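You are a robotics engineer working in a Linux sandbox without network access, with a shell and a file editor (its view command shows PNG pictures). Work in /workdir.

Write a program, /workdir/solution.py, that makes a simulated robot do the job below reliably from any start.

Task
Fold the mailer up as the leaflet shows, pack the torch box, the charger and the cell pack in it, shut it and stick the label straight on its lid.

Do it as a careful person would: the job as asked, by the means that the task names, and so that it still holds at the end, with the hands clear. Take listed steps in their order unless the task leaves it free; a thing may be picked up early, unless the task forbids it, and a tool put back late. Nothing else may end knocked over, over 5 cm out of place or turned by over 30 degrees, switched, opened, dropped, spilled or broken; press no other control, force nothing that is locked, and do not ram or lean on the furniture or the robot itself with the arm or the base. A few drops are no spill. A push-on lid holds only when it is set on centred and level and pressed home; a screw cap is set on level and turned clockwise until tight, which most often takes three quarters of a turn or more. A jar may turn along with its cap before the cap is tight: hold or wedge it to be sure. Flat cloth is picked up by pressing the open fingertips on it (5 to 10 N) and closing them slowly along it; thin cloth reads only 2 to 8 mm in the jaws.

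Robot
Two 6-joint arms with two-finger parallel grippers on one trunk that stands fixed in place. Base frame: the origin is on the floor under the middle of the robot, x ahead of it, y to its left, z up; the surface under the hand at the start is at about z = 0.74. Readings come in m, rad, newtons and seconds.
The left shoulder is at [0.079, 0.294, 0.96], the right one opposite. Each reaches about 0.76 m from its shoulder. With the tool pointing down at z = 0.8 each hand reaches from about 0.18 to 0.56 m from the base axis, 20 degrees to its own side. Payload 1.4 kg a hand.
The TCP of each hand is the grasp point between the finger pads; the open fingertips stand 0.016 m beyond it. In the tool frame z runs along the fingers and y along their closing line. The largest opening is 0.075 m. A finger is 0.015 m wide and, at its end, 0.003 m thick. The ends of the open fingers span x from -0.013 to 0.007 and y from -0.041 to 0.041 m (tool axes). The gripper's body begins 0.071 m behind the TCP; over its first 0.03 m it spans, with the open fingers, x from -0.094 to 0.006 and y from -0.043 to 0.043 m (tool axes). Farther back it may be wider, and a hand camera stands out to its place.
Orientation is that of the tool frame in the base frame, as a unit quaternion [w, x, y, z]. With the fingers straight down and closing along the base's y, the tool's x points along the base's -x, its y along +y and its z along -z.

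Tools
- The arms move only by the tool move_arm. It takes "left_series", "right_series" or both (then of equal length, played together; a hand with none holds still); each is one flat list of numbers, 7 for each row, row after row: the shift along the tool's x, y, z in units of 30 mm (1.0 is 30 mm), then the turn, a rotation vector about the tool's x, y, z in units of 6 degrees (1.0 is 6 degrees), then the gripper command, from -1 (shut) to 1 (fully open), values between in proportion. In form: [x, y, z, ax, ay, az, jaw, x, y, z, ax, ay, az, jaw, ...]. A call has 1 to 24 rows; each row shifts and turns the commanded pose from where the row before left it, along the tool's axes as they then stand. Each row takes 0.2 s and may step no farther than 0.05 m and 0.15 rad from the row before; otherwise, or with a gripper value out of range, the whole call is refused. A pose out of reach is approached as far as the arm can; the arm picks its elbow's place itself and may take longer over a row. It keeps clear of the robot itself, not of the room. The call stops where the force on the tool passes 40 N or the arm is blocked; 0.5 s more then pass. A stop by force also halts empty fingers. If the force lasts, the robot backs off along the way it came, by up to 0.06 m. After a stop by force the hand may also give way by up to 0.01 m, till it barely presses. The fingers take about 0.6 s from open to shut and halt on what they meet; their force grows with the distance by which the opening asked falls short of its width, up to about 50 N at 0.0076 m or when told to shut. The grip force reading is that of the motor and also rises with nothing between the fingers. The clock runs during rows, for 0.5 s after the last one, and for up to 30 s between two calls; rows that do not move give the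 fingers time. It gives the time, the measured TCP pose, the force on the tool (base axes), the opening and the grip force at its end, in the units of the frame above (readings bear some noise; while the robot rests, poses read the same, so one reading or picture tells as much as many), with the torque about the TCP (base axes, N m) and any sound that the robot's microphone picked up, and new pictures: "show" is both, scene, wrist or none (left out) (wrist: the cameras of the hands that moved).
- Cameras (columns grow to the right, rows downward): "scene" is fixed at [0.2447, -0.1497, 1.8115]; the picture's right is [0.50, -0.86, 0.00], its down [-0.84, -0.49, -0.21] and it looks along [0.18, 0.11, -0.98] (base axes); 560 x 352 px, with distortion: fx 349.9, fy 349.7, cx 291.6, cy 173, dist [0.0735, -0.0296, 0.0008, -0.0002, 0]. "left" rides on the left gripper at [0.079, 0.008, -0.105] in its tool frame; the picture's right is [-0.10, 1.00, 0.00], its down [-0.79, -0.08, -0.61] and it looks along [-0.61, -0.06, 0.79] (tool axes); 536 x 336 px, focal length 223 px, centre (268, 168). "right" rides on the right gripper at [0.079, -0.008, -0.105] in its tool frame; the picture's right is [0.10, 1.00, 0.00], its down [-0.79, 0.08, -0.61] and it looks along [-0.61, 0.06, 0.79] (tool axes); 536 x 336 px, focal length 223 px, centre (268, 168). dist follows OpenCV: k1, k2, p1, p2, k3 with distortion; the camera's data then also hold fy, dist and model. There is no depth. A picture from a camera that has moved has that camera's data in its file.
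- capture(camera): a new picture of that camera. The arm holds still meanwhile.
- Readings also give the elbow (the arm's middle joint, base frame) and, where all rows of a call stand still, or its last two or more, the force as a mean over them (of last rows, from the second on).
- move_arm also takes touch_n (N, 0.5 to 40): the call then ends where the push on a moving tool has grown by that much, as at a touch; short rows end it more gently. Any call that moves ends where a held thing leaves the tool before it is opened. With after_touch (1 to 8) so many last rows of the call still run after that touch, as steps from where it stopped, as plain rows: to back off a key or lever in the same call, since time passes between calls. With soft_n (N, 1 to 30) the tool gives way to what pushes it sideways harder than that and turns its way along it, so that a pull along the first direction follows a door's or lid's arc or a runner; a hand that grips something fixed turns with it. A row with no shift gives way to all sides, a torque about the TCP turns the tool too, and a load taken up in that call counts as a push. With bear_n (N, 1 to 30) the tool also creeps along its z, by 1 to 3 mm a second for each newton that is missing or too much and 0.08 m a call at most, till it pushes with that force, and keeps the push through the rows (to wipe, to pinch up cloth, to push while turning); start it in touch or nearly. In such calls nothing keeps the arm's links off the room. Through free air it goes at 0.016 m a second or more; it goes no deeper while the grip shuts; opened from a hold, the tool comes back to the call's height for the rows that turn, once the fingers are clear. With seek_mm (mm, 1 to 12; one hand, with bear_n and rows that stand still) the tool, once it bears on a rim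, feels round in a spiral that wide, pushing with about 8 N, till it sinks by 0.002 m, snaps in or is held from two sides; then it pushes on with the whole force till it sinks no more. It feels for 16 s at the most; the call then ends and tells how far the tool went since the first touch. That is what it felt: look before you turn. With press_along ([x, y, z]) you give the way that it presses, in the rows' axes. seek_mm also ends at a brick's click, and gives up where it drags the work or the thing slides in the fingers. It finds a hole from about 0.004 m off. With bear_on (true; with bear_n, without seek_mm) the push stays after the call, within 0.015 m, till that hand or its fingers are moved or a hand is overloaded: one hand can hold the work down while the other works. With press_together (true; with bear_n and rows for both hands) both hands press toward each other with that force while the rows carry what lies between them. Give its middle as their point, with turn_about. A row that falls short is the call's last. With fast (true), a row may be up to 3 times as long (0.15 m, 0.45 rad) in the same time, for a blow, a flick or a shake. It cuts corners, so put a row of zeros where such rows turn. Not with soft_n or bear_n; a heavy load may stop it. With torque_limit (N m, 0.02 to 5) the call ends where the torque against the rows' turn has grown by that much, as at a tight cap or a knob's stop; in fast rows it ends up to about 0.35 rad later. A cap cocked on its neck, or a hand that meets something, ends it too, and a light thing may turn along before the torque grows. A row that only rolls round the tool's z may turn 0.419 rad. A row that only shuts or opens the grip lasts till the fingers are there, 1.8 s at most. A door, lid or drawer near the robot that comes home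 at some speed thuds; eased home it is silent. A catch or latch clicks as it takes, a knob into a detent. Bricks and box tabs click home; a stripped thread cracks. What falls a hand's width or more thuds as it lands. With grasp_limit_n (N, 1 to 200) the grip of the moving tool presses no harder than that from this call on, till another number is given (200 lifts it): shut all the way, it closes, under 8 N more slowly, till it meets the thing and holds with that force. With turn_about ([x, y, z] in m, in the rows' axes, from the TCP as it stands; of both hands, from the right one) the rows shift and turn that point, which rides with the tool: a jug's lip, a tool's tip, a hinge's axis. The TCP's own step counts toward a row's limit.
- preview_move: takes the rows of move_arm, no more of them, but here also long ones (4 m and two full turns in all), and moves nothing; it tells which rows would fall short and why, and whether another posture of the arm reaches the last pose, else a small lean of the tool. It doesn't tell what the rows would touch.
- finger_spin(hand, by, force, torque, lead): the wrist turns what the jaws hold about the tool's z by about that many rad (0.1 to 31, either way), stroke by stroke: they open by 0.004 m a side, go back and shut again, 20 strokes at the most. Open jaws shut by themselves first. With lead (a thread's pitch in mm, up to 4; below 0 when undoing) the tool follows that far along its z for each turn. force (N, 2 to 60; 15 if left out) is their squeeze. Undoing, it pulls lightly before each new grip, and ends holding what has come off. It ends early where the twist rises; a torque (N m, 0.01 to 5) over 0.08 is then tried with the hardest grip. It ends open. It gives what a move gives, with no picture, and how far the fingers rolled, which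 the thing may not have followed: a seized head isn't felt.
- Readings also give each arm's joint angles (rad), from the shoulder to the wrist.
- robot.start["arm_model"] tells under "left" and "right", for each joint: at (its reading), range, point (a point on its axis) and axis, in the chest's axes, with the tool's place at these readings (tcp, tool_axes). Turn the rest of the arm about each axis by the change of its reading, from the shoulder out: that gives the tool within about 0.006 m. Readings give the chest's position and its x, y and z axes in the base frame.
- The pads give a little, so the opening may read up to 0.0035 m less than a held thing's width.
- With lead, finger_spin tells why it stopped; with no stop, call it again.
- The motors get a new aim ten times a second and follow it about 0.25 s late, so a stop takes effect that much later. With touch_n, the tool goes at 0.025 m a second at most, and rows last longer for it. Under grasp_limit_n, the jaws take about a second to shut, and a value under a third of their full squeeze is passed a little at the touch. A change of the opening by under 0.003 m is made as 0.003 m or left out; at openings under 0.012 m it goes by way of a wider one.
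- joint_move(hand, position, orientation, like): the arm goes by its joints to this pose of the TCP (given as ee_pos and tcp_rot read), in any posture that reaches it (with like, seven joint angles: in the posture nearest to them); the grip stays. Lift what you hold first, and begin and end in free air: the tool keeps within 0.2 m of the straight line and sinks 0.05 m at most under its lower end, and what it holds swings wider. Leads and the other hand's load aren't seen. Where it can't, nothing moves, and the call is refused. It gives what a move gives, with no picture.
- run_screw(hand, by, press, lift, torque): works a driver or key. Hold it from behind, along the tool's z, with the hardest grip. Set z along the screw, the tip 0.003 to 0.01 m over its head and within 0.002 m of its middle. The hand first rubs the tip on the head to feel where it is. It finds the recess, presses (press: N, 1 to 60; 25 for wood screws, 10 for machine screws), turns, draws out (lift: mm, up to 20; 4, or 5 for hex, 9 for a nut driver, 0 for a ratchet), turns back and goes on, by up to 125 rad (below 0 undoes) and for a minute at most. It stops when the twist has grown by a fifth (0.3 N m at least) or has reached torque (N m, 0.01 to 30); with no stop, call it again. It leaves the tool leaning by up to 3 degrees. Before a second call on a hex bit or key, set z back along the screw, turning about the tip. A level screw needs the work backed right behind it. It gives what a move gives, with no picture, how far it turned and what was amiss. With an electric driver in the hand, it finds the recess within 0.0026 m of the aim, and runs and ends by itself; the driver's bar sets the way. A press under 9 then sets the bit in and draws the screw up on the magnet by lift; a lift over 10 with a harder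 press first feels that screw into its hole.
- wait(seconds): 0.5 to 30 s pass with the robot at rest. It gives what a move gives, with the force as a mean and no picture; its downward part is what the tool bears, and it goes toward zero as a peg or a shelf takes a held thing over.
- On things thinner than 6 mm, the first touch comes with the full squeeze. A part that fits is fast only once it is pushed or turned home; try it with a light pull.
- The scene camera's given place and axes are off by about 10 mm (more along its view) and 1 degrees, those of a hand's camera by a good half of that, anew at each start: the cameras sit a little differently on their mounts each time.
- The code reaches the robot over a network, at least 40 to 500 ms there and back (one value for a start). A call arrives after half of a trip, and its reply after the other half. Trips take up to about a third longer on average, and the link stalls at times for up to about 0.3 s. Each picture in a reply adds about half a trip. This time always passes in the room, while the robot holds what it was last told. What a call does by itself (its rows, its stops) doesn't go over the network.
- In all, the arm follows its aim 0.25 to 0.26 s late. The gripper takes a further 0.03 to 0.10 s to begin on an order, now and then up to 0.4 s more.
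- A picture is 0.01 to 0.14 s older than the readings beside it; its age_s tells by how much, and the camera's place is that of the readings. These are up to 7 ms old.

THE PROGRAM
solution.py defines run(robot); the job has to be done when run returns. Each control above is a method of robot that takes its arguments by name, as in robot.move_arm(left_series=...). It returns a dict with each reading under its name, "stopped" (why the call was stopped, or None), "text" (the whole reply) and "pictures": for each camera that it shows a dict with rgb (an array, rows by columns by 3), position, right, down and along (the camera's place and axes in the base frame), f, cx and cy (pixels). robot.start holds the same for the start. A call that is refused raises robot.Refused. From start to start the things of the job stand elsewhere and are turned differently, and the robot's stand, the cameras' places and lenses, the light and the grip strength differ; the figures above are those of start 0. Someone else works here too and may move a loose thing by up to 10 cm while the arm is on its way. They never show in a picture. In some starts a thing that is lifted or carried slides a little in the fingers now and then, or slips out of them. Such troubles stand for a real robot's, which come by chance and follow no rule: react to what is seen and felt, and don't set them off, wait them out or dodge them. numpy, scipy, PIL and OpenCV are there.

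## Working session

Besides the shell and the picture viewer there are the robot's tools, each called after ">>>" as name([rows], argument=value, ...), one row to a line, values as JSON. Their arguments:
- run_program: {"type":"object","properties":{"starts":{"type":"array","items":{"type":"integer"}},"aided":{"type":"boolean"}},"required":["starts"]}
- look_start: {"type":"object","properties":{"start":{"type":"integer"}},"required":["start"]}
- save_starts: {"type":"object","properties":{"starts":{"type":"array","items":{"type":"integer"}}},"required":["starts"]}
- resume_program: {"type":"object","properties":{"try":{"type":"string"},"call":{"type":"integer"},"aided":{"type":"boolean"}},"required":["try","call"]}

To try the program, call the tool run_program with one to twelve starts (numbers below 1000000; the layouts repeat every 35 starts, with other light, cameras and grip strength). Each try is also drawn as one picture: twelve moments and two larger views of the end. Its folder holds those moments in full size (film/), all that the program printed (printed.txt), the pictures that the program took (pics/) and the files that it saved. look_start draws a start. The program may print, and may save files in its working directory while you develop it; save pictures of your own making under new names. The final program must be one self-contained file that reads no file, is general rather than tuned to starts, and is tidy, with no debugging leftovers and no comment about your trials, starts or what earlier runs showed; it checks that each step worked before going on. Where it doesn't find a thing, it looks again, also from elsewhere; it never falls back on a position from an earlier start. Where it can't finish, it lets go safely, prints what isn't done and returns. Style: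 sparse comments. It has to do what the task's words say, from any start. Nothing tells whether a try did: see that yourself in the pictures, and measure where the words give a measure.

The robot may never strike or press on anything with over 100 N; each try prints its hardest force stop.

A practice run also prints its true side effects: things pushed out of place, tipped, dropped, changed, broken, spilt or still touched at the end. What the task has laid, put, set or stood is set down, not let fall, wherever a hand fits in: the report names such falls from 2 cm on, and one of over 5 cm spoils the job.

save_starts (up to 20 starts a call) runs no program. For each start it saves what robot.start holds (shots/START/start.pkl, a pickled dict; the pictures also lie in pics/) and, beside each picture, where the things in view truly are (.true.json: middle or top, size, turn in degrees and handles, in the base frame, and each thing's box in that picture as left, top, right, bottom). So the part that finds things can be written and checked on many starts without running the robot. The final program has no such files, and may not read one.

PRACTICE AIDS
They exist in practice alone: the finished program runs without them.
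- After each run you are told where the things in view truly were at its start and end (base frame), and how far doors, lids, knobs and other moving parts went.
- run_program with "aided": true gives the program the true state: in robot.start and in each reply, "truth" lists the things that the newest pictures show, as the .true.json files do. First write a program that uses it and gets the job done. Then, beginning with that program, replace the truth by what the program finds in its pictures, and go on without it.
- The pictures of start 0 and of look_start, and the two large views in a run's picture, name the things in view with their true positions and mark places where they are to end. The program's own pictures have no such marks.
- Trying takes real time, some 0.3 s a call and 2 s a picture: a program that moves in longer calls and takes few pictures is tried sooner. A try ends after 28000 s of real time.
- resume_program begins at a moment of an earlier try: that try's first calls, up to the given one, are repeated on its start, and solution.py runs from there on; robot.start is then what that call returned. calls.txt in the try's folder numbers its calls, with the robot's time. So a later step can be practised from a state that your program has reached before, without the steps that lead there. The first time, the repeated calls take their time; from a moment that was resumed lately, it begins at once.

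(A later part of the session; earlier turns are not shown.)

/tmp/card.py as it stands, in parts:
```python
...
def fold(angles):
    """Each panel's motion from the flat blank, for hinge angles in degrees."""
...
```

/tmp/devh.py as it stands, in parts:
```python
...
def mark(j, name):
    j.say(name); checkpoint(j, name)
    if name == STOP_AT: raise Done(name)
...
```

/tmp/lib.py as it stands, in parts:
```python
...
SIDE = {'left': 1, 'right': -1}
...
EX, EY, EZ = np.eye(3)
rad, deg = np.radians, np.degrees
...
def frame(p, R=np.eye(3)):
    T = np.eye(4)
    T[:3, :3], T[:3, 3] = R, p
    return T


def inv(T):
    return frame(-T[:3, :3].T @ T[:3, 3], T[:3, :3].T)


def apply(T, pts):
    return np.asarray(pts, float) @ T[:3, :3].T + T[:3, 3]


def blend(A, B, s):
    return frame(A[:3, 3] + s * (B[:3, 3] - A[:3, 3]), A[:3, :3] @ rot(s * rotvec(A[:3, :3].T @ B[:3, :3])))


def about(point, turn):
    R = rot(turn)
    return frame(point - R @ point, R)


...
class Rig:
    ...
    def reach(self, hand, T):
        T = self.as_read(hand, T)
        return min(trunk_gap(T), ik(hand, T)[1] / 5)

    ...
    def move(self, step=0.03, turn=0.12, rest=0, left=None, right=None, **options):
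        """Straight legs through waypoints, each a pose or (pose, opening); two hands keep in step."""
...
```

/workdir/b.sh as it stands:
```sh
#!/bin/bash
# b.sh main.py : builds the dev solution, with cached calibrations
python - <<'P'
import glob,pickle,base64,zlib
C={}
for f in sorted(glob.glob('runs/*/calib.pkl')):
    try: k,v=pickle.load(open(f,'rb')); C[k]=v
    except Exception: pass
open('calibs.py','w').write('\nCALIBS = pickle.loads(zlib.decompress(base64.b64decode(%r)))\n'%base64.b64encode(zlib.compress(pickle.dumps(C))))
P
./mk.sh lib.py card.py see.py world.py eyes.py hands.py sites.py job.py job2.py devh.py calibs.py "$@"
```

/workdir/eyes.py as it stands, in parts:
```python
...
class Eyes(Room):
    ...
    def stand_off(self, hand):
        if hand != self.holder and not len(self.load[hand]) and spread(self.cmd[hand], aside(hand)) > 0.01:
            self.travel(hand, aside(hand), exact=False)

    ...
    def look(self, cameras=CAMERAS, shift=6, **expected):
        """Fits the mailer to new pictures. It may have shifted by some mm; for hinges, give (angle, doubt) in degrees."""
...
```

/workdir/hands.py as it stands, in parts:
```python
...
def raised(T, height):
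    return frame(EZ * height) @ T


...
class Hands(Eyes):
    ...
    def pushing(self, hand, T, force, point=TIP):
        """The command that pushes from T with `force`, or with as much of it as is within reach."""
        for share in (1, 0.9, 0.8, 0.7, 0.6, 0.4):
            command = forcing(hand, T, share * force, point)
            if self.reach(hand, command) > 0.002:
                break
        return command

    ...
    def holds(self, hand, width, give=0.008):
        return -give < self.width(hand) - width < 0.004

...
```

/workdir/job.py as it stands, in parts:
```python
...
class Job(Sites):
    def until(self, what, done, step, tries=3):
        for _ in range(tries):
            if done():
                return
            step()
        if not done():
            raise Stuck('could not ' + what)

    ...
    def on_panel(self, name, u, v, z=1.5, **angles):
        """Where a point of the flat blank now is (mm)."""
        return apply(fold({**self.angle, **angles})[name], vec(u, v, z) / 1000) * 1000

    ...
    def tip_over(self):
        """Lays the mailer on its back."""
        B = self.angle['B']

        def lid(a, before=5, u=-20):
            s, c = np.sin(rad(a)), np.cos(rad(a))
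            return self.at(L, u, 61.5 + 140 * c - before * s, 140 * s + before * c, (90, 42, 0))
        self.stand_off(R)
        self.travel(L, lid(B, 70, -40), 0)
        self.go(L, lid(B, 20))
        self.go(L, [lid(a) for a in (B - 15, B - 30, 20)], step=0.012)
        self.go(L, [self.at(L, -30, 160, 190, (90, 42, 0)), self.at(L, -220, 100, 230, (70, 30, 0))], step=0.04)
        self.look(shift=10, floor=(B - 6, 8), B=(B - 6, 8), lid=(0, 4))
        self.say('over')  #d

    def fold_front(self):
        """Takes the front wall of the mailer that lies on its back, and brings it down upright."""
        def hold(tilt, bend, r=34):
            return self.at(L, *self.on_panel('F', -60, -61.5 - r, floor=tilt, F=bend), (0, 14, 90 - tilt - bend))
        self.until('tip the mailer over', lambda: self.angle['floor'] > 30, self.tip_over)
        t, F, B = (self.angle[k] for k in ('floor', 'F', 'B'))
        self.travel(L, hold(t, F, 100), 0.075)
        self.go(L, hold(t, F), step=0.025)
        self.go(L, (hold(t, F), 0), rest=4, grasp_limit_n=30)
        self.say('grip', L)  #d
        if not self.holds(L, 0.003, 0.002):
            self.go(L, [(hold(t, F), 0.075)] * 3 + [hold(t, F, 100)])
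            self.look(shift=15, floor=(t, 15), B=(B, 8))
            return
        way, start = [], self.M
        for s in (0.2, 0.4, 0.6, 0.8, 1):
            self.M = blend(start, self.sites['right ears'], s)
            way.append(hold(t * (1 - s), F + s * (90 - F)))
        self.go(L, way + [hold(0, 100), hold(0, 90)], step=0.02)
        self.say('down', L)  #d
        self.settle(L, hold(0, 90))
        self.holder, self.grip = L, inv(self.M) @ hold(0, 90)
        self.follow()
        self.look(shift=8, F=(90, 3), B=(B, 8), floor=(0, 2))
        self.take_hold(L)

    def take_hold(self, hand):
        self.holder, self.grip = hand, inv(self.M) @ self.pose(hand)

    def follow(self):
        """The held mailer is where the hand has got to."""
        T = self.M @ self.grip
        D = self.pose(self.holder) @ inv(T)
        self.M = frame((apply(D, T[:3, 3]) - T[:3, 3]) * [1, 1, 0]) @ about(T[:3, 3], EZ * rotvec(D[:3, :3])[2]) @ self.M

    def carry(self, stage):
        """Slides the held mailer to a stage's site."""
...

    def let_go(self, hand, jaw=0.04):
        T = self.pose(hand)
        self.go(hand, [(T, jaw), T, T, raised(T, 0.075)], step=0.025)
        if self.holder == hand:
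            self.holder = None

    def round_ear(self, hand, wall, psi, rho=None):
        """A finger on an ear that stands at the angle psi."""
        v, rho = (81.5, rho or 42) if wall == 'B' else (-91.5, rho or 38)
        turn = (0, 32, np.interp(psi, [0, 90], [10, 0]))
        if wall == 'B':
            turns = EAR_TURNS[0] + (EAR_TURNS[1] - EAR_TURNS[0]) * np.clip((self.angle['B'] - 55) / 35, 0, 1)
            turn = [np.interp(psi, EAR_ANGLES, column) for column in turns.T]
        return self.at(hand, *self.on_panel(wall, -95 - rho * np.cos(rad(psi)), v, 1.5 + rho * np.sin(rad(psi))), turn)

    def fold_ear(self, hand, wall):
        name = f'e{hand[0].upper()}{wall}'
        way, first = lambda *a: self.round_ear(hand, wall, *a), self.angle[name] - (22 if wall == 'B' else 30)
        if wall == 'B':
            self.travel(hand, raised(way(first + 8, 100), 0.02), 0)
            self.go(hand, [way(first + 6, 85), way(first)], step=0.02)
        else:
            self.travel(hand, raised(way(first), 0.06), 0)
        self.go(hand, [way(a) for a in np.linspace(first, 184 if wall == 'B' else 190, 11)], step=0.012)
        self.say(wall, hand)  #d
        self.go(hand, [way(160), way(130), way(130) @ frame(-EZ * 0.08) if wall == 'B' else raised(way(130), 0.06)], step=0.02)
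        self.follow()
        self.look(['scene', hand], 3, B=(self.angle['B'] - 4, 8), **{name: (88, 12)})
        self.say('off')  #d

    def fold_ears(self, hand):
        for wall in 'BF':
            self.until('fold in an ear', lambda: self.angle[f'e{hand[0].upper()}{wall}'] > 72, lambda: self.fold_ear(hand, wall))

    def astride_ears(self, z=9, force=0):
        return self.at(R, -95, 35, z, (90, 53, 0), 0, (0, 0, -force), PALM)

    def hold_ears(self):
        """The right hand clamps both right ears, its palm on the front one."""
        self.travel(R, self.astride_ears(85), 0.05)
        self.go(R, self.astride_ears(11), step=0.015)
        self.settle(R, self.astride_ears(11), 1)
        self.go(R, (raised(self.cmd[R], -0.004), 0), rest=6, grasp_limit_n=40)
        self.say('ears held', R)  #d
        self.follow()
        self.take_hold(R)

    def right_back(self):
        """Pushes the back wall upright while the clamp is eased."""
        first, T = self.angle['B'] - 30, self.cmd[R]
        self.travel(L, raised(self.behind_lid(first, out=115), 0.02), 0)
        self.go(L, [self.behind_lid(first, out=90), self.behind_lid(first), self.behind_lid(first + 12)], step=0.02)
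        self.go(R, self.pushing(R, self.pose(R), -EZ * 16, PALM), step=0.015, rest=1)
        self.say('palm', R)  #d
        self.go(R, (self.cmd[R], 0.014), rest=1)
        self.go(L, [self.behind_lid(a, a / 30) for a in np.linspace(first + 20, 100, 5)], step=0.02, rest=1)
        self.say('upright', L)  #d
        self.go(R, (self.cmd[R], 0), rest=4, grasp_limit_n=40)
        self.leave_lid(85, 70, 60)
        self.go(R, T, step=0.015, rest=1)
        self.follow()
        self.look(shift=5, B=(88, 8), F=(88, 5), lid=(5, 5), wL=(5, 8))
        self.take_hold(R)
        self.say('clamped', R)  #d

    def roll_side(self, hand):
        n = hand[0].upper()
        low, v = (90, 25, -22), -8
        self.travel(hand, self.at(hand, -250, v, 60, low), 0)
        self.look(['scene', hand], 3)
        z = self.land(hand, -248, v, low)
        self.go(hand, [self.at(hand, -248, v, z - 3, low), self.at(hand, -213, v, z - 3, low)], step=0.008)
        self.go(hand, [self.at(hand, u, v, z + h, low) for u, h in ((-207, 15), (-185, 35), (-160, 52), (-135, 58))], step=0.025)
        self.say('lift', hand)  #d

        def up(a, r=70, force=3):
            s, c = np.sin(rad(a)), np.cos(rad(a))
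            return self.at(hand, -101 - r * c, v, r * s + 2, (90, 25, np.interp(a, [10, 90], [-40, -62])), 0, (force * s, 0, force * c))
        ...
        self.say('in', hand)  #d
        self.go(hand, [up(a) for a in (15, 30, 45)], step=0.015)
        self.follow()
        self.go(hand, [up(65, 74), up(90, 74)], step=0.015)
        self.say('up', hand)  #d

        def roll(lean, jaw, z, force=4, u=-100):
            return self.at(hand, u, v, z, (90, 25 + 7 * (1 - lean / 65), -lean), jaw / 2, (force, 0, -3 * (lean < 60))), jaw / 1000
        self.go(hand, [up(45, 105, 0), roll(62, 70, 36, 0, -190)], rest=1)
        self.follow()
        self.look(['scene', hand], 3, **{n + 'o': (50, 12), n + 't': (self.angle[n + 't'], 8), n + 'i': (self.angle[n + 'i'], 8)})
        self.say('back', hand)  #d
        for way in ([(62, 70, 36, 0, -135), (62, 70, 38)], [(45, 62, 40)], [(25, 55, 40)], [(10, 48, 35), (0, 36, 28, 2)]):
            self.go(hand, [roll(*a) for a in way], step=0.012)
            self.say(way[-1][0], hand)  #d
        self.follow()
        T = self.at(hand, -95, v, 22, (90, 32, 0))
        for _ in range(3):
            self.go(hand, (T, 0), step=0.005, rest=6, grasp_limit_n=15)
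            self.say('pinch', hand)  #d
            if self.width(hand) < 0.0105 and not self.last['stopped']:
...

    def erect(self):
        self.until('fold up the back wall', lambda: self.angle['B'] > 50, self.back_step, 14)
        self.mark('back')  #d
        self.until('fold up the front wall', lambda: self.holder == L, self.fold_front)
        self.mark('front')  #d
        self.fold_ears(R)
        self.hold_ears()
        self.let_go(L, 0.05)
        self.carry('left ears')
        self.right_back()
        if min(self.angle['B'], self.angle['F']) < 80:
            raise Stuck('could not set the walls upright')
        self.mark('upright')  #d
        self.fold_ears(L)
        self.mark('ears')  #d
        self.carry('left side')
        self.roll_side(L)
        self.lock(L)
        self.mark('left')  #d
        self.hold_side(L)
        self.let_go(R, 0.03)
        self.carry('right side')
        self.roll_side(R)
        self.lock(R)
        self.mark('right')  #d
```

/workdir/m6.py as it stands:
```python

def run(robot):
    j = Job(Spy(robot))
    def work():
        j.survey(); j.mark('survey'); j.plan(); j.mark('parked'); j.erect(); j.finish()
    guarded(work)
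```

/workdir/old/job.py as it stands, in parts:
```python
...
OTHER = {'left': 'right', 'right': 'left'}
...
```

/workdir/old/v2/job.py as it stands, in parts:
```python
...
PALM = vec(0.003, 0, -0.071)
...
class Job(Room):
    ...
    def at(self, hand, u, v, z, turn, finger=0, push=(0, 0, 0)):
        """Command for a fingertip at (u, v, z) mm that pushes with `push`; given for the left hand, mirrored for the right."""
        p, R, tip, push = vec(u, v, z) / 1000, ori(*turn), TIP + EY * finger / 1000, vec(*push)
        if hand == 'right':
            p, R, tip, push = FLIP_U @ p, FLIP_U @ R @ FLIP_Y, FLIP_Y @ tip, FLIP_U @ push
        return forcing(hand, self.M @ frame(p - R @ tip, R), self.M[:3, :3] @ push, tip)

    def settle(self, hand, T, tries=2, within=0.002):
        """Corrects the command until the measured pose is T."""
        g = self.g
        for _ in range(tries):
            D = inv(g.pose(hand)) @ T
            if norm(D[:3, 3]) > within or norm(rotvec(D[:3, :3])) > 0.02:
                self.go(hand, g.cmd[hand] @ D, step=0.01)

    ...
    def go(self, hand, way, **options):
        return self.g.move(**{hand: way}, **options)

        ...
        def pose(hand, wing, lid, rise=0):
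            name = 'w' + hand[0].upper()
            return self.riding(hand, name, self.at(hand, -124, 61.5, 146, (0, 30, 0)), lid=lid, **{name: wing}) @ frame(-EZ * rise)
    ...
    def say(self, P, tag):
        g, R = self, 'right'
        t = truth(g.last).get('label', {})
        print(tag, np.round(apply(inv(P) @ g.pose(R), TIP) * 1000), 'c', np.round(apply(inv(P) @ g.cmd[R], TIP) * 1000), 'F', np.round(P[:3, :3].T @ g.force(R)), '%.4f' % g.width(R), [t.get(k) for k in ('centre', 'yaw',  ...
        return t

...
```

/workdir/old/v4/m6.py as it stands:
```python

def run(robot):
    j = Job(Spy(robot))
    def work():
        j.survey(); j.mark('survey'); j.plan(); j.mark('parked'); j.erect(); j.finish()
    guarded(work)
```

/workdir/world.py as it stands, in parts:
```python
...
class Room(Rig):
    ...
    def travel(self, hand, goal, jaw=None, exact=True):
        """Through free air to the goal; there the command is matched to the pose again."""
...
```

```bash
cd /workdir; python - <<'E'
s=open('job.py').read()
def sub(a,b,new):
    global s
    i=s.index(a); j=s.index(b,i); s=s[:i]+new+s[j:]
sub("    def fold_front(self):","    def take_hold(",'''    def on_front(self, hand, bend=90, tilt=0, back=0):
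        return self.at(hand, *self.on_panel('F', -62, -95.5, floor=tilt, F=bend), (0, 27, 90 - tilt - bend)) @ frame(-EZ * back)

    def fold_front(self):
        """Takes the front wall of the mailer that lies on its back, and brings it down upright."""
        self.until('tip the mailer over', lambda: self.angle['floor'] > 30, self.tip_over)
        t, F, B = (self.angle[k] for k in ('floor', 'F', 'B'))
        self.stand_off(L)
        self.travel(R, self.on_front(R, F, t, 0.07), 0.075)
        self.go(R, self.on_front(R, F, t), step=0.025)
        self.go(R, (self.on_front(R, F, t), 0), rest=4, grasp_limit_n=30)
        self.say('grip', R)  #d
        if not self.holds(R, 0.003, 0.002):
            self.go(R, [(self.on_front(R, F, t), 0.075)] * 3 + [self.on_front(R, F, t, 0.07)])
            self.look(shift=15, floor=(t, 15), B=(B, 8))
            return
        way, start = [], self.M
        for s in (0.2, 0.4, 0.6, 0.8, 1):
            self.M = blend(start, self.sites['left ears'], s)
            way.append(self.on_front(R, F + s * (90 - F), t * (1 - s)))
        way += [self.on_front(R, a) for a in (100, 110, 120, 128) if self.reach(R, self.on_front(R, a)) > 0.004]
        self.go(R, way, step=0.02, rest=1)
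        self.say('over', len(way), R)  #d
        self.go(R, [*way[:4:-1], self.on_front(R, 80), self.on_front(R)], step=0.02)
        self.settle(R, self.on_front(R))
        self.say('down', R)  #d
        self.holder, self.grip = R, inv(self.M) @ self.on_front(R)
        self.follow()
        self.look(shift=8, F=(90, 3), B=(B, 8), floor=(0, 2))
        self.take_hold(R)

    def hand_over(self, hand):
        """The other hand takes the front wall."""
        self.travel(hand, self.on_front(hand, back=0.07), 0.04)
        self.go(hand, self.on_front(hand), step=0.02)
        self.settle(hand, self.on_front(hand), 1)
        self.go(hand, (self.cmd[hand], 0), rest=4, grasp_limit_n=30)
        self.say('taken', hand)  #d
        if not self.holds(hand, 0.003, 0.002):
            self.let_go(hand, 0.04, 0.07)
            self.look()
            return
        self.let_go(OTHER[hand], 0.03, 0.07)
        self.take_hold(hand)

''')
sub("    def let_go(","    def round_ear(",'''    def let_go(self, hand, jaw=0.04, back=0):
        T = self.pose(hand)
        self.go(hand, [T, (T, jaw), T, T, T @ frame(-EZ * back) if back else raised(T, 0.075)], step=0.025)
        if self.holder == hand:
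            self.holder = None

''')
s=s.replace("way, first = lambda *a: self.round_ear(hand, wall, *a), self.angle[name] - (22 if wall == 'B' else 30)",
"way = lambda *a: self.round_ear(hand, wall, *a)\n        first = max(self.angle[name] - 22, -18) if wall == 'B' else self.angle[name] - 30")
sub("    def astride_ears(","        def roll(lean",'''    def hold_ears(self):
        """The right hand sets the back wall upright by its ear, which brings its palm down on the front ear."""
        T, B = self.at(R, -95, 36, 12, (90, 55, 0)), self.angle['B'] + 2
        swing = lambda a: self.M @ fold({'B': a - 90})['B'] @ inv(self.M) @ T
        self.travel(R, swing(B) @ frame(-EZ * 0.075), 0.04)
        self.go(R, swing(B), step=0.015)
        self.settle(R, swing(B), 1)
        self.go(R, (self.cmd[R], 0), rest=4, grasp_limit_n=40)
        self.say('ear held', R)  #d
        if self.holds(R, 0.003, 0.002):
            self.go(R, [swing(a) for a in np.linspace(B, 92, 5)], step=0.01, turn=0.08)
            self.say('swung', R)  #d
            self.go(R, self.pushing(R, swing(92), -EZ * 14, PALM), step=0.012, rest=2)
            self.follow()
            self.look(shift=4, B=(89, 8), F=(90, 3))
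            self.say('palm', R)  #d
            if self.angle['B'] > 82:
                self.let_go(L, 0.04, 0.07)
                self.take_hold(R)
                return
        self.let_go(R, 0.04, 0.075)
        self.look(B=(58, 10))

    def raise_flap(self, hand):
        """The holder tilts the mailer, so that a finger gets under the side flap; the jaws then open beneath it."""
        n, level, turn = hand[0].upper(), self.cmd[self.holder], (90, 25, -60)
        tilted = about(apply(self.M, EX * 0.099 * SIDE[hand]), self.M[:3, 1] * rad(8) * SIDE[hand]) @ level

        def under(a, r=100, jaw=0):
            return self.at(hand, -101 - r * np.cos(rad(a)), -8, 2 + r * np.sin(rad(a)), turn, -jaw / 2), jaw / 1000
        self.travel(hand, under(12, 165)[0], 0)
        self.move(**{hand: under(3.5, 160), self.holder: tilted}, step=0.015, rest=1)
        self.say('tilted', hand)  #d
        self.go(hand, under(6, 105), step=0.015)
        self.say('in', hand)  #d
        self.move(**{hand: [under(20), under(35)], self.holder: level}, step=0.015)
        self.go(hand, [under(50), under(65)] + [under(65, 100, jaw) for jaw in (14, 28, 42, 56, 70)], step=0.015)
        self.follow()
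        self.look(['scene', hand], 3, **{n + 'o': (58, 12), n + 't': (10, 8), n + 'i': (8, 8)})
        self.say('up', hand)  #d

    def roll_side(self, hand):
        n, v = hand[0].upper(), -8
        self.until('raise a side flap', lambda: self.angle[n + 'o'] > 35, lambda: self.raise_flap(hand))

''')
sub("""        self.go(hand, [up(45, 105, 0), roll(62""","        for way in ([(62, 70, 36","")
sub("    def erect(self):","        self.roll_side(L)",'''    def erect(self):
        self.until('fold up the back wall', lambda: self.angle['B'] > 50, self.back_step, 14)
        self.mark('back')  #d
        self.until('fold up the front wall', lambda: self.holder == R, self.fold_front)
        self.mark('front')  #d
        self.fold_ears(L)
        self.until('take over the front wall', lambda: self.holder == L, lambda: self.hand_over(L))
        self.carry('right ears')
        self.fold_ears(R)
        self.mark('ears')  #d
        self.carry('left side')
        self.look()
        self.take_hold(L)
        self.until('set the back wall upright', lambda: self.holder == R, self.hold_ears)
        self.mark('upright')  #d
''')
s=s.replace("""        self.stand_off(R)
        self.travel(L, lid(B, 70""","""        self.stand_off(R)
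        self.travel(L, lid(B, 70""")
open('job.py','w').write(s)
E
sed -n '/def roll_side/,/def lock/p' job.py; cat eyes.py
```

```text
    def roll_side(self, hand):
        n, v = hand[0].upper(), -8
        self.until('raise a side flap', lambda: self.angle[n + 'o'] > 35, lambda: self.raise_flap(hand))

        def roll(lean, jaw, z, force=4, u=-100):
            return self.at(hand, u, v, z, (90, 25 + 7 * (1 - lean / 65), -lean), jaw / 2, (force, 0, -3 * (lean < 60))), jaw / 1000
        for way in ([(62, 70, 36, 0, -135), (62, 70, 38)], [(45, 62, 40)], [(25, 55, 40)], [(10, 48, 35), (0, 36, 28, 2)]):
            self.go(hand, [roll(*a) for a in way], step=0.012)
            self.say(way[-1][0], hand)  #d
        self.follow()
        T = self.at(hand, -95, v, 22, (90, 32, 0))
        for _ in range(3):
            self.go(hand, (T, 0), step=0.005, rest=6, grasp_limit_n=15)
            self.say('pinch', hand)  #d
            if self.width(hand) < 0.0105 and not self.last['stopped']:
                break

    def lock(self, hand):


CAMERAS = ('scene', 'left', 'right')
FLAW_MEAN = vec(*[0] * 9, 0.009, -0.011, 0, *[0] * 6)
FLAW_DOUBT = vec(*[0.03] * 6, *[0.003] * 3, *[0.008] * 3, *[0.007] * 3, *[0.012] * 3)
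LABEL_OFFSET = 0.0235
PLAN_STEP = 0.004
PLAN = np.mgrid[0.05:1.0:PLAN_STEP, -0.7:0.75:PLAN_STEP].transpose(1, 2, 0)


def untwist(T):
    return np.r_[T[:3, 3], rotvec(T[:3, :3])]


class Eyes(Room):
    """Calibrates the arms and cameras on the flat blank, and finds things."""

    def __init__(self, robot):
        super().__init__(robot)
        self.cast = {c: colour_cast(self.picture(c)) for c in CAMERAS}
        self.mount = {h: inv(self.reading(h)) @ pose_of(self.picture(h)) for h in HANDS}
        self.tweak = {c: np.zeros(6) for c in CAMERAS}
        self.bare, self.foot, self.mirages, self.holder = np.zeros(PLAN.shape[:2], bool), 0.7, [], None

    def picture(self, camera):
        if camera not in self.pictures:
            self.pictures[camera] = self.robot.capture(camera=camera)['pictures'][camera]
        return self.pictures[camera]

    def eye(self, camera, given):
        """Where a camera truly is."""
        if camera in HANDS:
            given = self.truly(camera, given @ inv(self.mount[camera])) @ self.mount[camera]
        return given @ twist(self.tweak[camera])

    def shot(self, camera):
        arms = []
        for h in HANDS:
            balls = body(h, self.pose(h), self.width(h))
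            upper = [[*(shoulder(h) + s * (balls[-1, :3] - shoulder(h))), 0.045] for s in np.linspace(0, 1, 6)]
            arms += [*balls[:2 * len(FINGER_BALLS)]] if h == camera else [*balls, *upper]
        picture = self.picture(camera)
        return Shot(picture, self.eye(camera, pose_of(picture)), self.cast[camera], arms)

    def plan_view(self, shot, image, outside=0):
        """A picture laid out on the table's grid."""
        X = np.dstack([PLAN, np.full(PLAN.shape[:2], TABLE)])
        return shot.sample(image, np.where(apply(inv(shot.T), X)[..., 2:] > 0.02, shot.project(X), -9), outside)

    def find_blank(self):
        """Searches the whole table for the flat blank."""
        shot = self.shot('scene')
        votes = self.plan_view(shot, 2 * shot.card - 1 + shot.hidden)
        offers = []
        for yaw in rad(np.arange(0, 360, 5)):
            mask = np.zeros((161, 161), np.float32)
            for outline in OUTLINES:
                cv2.fillConvexPoly(mask, np.int32(np.round(outline @ rot(EZ * yaw)[1::-1, :2].T / PLAN_STEP + 80)), 1)
            _, score, _, (j, i) = cv2.minMaxLoc(cv2.filter2D(votes, -1, mask, borderType=cv2.BORDER_CONSTANT))
            offers.append((score / mask.sum(), *PLAN[i, j], yaw))
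        score, *place = max(offers)
        fit = Fit([shot], flat(*place), {}, np.r_[0.003, 0.003, 0.02, np.zeros(len(NAMES) + 6)]).solve()
        self.say('blank', score, fit.found, fit.quality)  #d
        if score < 0.3:
            raise Stuck('the flat mailer is not in view')
        self.M, self.angle = fit.mailer()

    def find_leaflet(self):
        shot = self.shot('scene')
        light = self.plan_view(shot, shot.light * (1 - shot.arms))
        level = np.median(light[(light > 0) & (np.abs(PLAN - [0.55, 0.1]) < [0.12, 0.5]).all(-1)])
        bright = np.uint8((light > 1.3 * level) & (np.abs(PLAN - [0.72, 0.08]) < [0.15, 0.45]).all(-1))
        bright = cv2.morphologyEx(cv2.morphologyEx(bright, cv2.MORPH_OPEN, np.ones((2, 2))), cv2.MORPH_CLOSE, np.ones((5, 5)))
        n, labels, stats, _ = cv2.connectedComponentsWithStats(bright)
        boards = [k for k in range(1, n) if stats[k, cv2.CC_STAT_WIDTH] * PLAN_STEP > 0.25]
        if boards:
            board = labels == max(boards, key=lambda k: stats[k, cv2.CC_STAT_AREA])
            self.foot = np.percentile(PLAN[board.argmax(0)[board.any(0)], 0, 0], 25)
        self.things['leaflet'] = flat(self.foot + SIZE['leaflet'][0] / 2, 0, 0)

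    def tour(self, hand, seed, count=12):
        """Poses that show the blank to a hand's camera and differ in all joints."""
        rng = np.random.default_rng(seed)
        corners, offers = apply(self.M, CORNERS.reshape(-1, 3)), []
        for _ in range(20000):
            place = rng.uniform([0.27, -0.15, 0.85], [0.52, 0.45, 0.98]) * [1, SIDE[hand], 1]
            T = frame(place, ori(-SIDE[hand] * rng.uniform(-40, 110), rng.uniform(-10, 55), rng.uniform(-60, 60)))
            eye = T @ self.mount[hand]
            c = apply(inv(eye), corners)
            if (eye[0, 3] > 0.22 and (np.abs(c[:, :2]) < c[:, 2:] * [1.1, 0.7]).all(1).mean() > 0.5
                    and self.reach(hand, T) > 0.035 and self.room(hand, [T], 0.075)[0] > 0.02):
                offers.append((ik(hand, T)[0] * [2, 2, 2, 1, 1, 0.7], T))
                if len(offers) == 150:
                    break
        chosen = offers[:1]
        while len(chosen) < min(count, len(offers)):
            chosen.append(max(offers, key=lambda a: min(norm(a[0] - b[0]) for b in chosen)))
        q = chosen[0][0]
        while chosen:
            q, T = chosen.pop(int(np.argmin([norm(a[0] - q) for a in chosen])))
            yield T

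    def sight(self, hand, T):
        """Measures where a hand's camera is, against the blank."""
        self.travel(hand, T, 0.075, exact=False)
        shot = self.shot(hand)
        fit = Fit([shot], self.M, {}, np.r_[np.zeros(Fit.SIZE), [0.02] * 3, [0.06] * 3]).solve()
        self.say('sight', fit.found, fit.quality, quiet=True)  #d
        if fit.quality < 0.68 or fit.found < 50:
            return []
        scatter = np.linalg.inv(fit.H[-6:, -6:] + 100 * np.eye(6)) + np.diag([0.0008 ** 2] * 3 + [0.003 ** 2] * 3)
        return [(hand, pose_of(self.picture(hand)), shot.T @ twist(fit.x[-6:]), np.linalg.cholesky(np.linalg.inv(scatter)).T)]

    def calibrate(self):
        views = []
        for seed in range(5):
            for hand in HANDS:
                if sum(view[0] == hand for view in views) < 9:
                    for T in self.tour(hand, seed):
                        views += self.sight(hand, T)
                    self.stand_off(hand)
                    before = self.M
                    self.find_blank()
                    if spread(before, self.M) > 0.003:
                        views = []
                    else:
                        self.M = before
            if all(sum(view[0] == hand for view in views) >= 9 for hand in HANDS):
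                break
        else:
            raise Stuck('the hand cameras do not see the blank well enough')

        def misfit(z):
            for hand, part in zip(HANDS, z[3:].reshape(2, 18)):
                flaws = FLAW_MEAN * np.where(np.arange(18) == 9, SIDE[hand], 1) + FLAW_DOUBT * part
                self.flaws[hand], self.tweak[hand] = flaws[:12], flaws[12:]
            D = self.M @ flat(*z[:3] * 0.03, 0) @ inv(self.M)
            return np.concatenate([W @ untwist(inv(D @ T) @ self.eye(hand, given)) for hand, given, T, W in views] + [z])
        z = least_squares(misfit, least_squares(misfit, np.zeros(39), max_nfev=3).x, loss='soft_l1', f_scale=2, ftol=1e-3).x
        residual = misfit(z)
        self.say('calibrated', len(views), residual[:-39].std(), *[deg(self.flaws[h][:6]) for h in HANDS])  #d
        self.M = self.M @ flat(*z[:3] * 0.03, 0)
        self.cmd = {h: self.pose(h) for h in HANDS}
        self.tweak['scene'] = Fit([self.shot('scene')], self.M, {}, np.r_[np.zeros(Fit.SIZE), [0.01] * 3, [0.017] * 3]).solve().x[-6:]

    def note_table(self):
        """Adds what the scene picture shows of the bare table."""
        shot = self.shot('scene')
        light, hue = self.plan_view(shot, shot.soft.mean(2) * (1 - shot.arms)), self.plan_view(shot, shot.hue)
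        level = np.median(light[(light > 0) & (np.abs(PLAN - [0.5, 0]) < [0.15, 0.45]).all(-1)])
        shade = np.log(np.maximum(light, 1) / level)
        even = cv2.morphologyEx(shade, cv2.MORPH_GRADIENT, np.ones((3, 3))) < 0.16
        self.bare |= even & (np.abs(shade) < 0.4) & (np.abs(hue) < 0.16) | (self.plan_view(shot, shot.card) > 0.5)

    def spot(self, name, cameras, within=1):
        """Where the pictures of this moment show a thing, if they do, within some way of where it was."""
        offers = []
        for camera in cameras:
            shot = self.shot(camera)
            for misfit, P in sightings(shot, *(('label', TABLE + 0.075) if name == 'feeder' else (name, TABLE)), self.foot - 0.006):
                if name == 'feeder':
                    P = flat(*P[:2, 3], (heading(P) + np.pi / 4) % (np.pi / 2) - 0.75 * np.pi) @ frame(EY * LABEL_OFFSET)
                if name != 'feeder' and block_gap(vec([*P[:2, 3], TABLE + 0.01, 0]), self.things['feeder'], SIZE['feeder'])[0] < 0:
                    continue
                away = norm(P[:2, 3] - self.things[name][:2, 3]) if name in self.things else 0.05
                doubts = sum(k == name and norm(P[:2, 3] - p) < 0.04 for k, p in self.mirages)
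                if away < within and misfit < np.interp(away, [0.02, 0.04, 0.14, 0.2], [0.0045, 0.0028, 0.0028, 0.002]):
                    offers.append((misfit + 0.01 * min(away, 0.3) + 0.002 * norm(shot.T[:3, 3] - P[:3, 3]) + 0.002 * doubts, P))
        return min(offers, key=lambda o: o[0])[1] if offers else None

    def stand_off(self, hand):
        if hand != self.holder and not len(self.load[hand]) and spread(self.cmd[hand], aside(hand)) > 0.01:
            self.travel(hand, aside(hand), exact=False)

    def find(self, name):
        """Looks for a thing, from other places too if need be."""
        side = 1 if name in ('torch box', 'charger') else -1
        if name in self.things:
            side = np.sign(self.things[name][1, 3])
        views = [(y, turn) for way in (side, -side) for y, turn in way * vec([0.36, 0], [0.12, 30], [0.4, -40], [0.02, -20])]
        for k, (y, turn) in enumerate([(0, 0)] + views):
            hand = 'left' if y > 0 else 'right'
            if y and hand != self.holder and not len(self.load[hand]):
                if abs(y) < 0.2:
                    self.stand_off(OTHER[hand])
                self.travel(hand, frame([0.33, y, 0.96], ori(turn, 10)), 0.075, exact=False)
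            P = self.spot(name, ('scene', hand) if y else CAMERAS, 0.15 if k < 2 else 1)
            if P is not None:
                self.say('found', name, P, self.off(name, P))  #d
                self.things[name] = P
                self.wall = min(self.wall, P[1, 3] - 0.11)
                return P
            self.record('miss', CAMERAS, name=name)  #d
        raise Stuck(f'the {name} is nowhere to be seen')

    def survey(self):
        for hand in HANDS:
            self.stand_off(hand)
        self.find_blank()
        self.find_leaflet()
        if not self.recall():  #d
            self.calibrate()  #D
        gauge(self)  #d
        self.find_leaflet()
        self.note_table()
        self.travel('left', frame([0.22, 0.54, 0.98], ori(50)), exact=False)
        self.travel('right', frame([0.33, -0.05, 0.96], ori(30)), exact=False)
        self.note_table()
        self.record('survey', CAMERAS)  #d
        for name in ('feeder',) + ITEMS:
            self.find(name)
        self.level = TABLE + 0.005

    def look(self, cameras=CAMERAS, shift=6, **expected):
        """Fits the mailer to new pictures. It may have shifted by some mm; for hinges, give (angle, doubt) in degrees."""
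        shots = [self.shot(camera) for camera in cameras]
        self.angle.update({name: angle for name, (angle, _) in expected.items()})
        hinges = [rad(expected[name][1] if name in expected else 3 * (abs(self.angle[name]) > 3)) for name in NAMES]
        eyes = [[0.0005] * 3 + [0.001] * 3 if shot.far else [0.0015] * 3 + [0.006] * 3 for shot in shots]
        self.record('look', cameras, shift=shift, expected=expected)  #d
        fit = Fit(shots, self.M, self.angle, np.r_[vec(1, 1, 7) * shift / 1000, hinges, np.ravel(eyes)]).solve()
        self.M, self.angle = fit.mailer()
        self.judge(fit)  #d
        return fit
```

```bash
cd /workdir
./b.sh m6.py
```

```text
built
```

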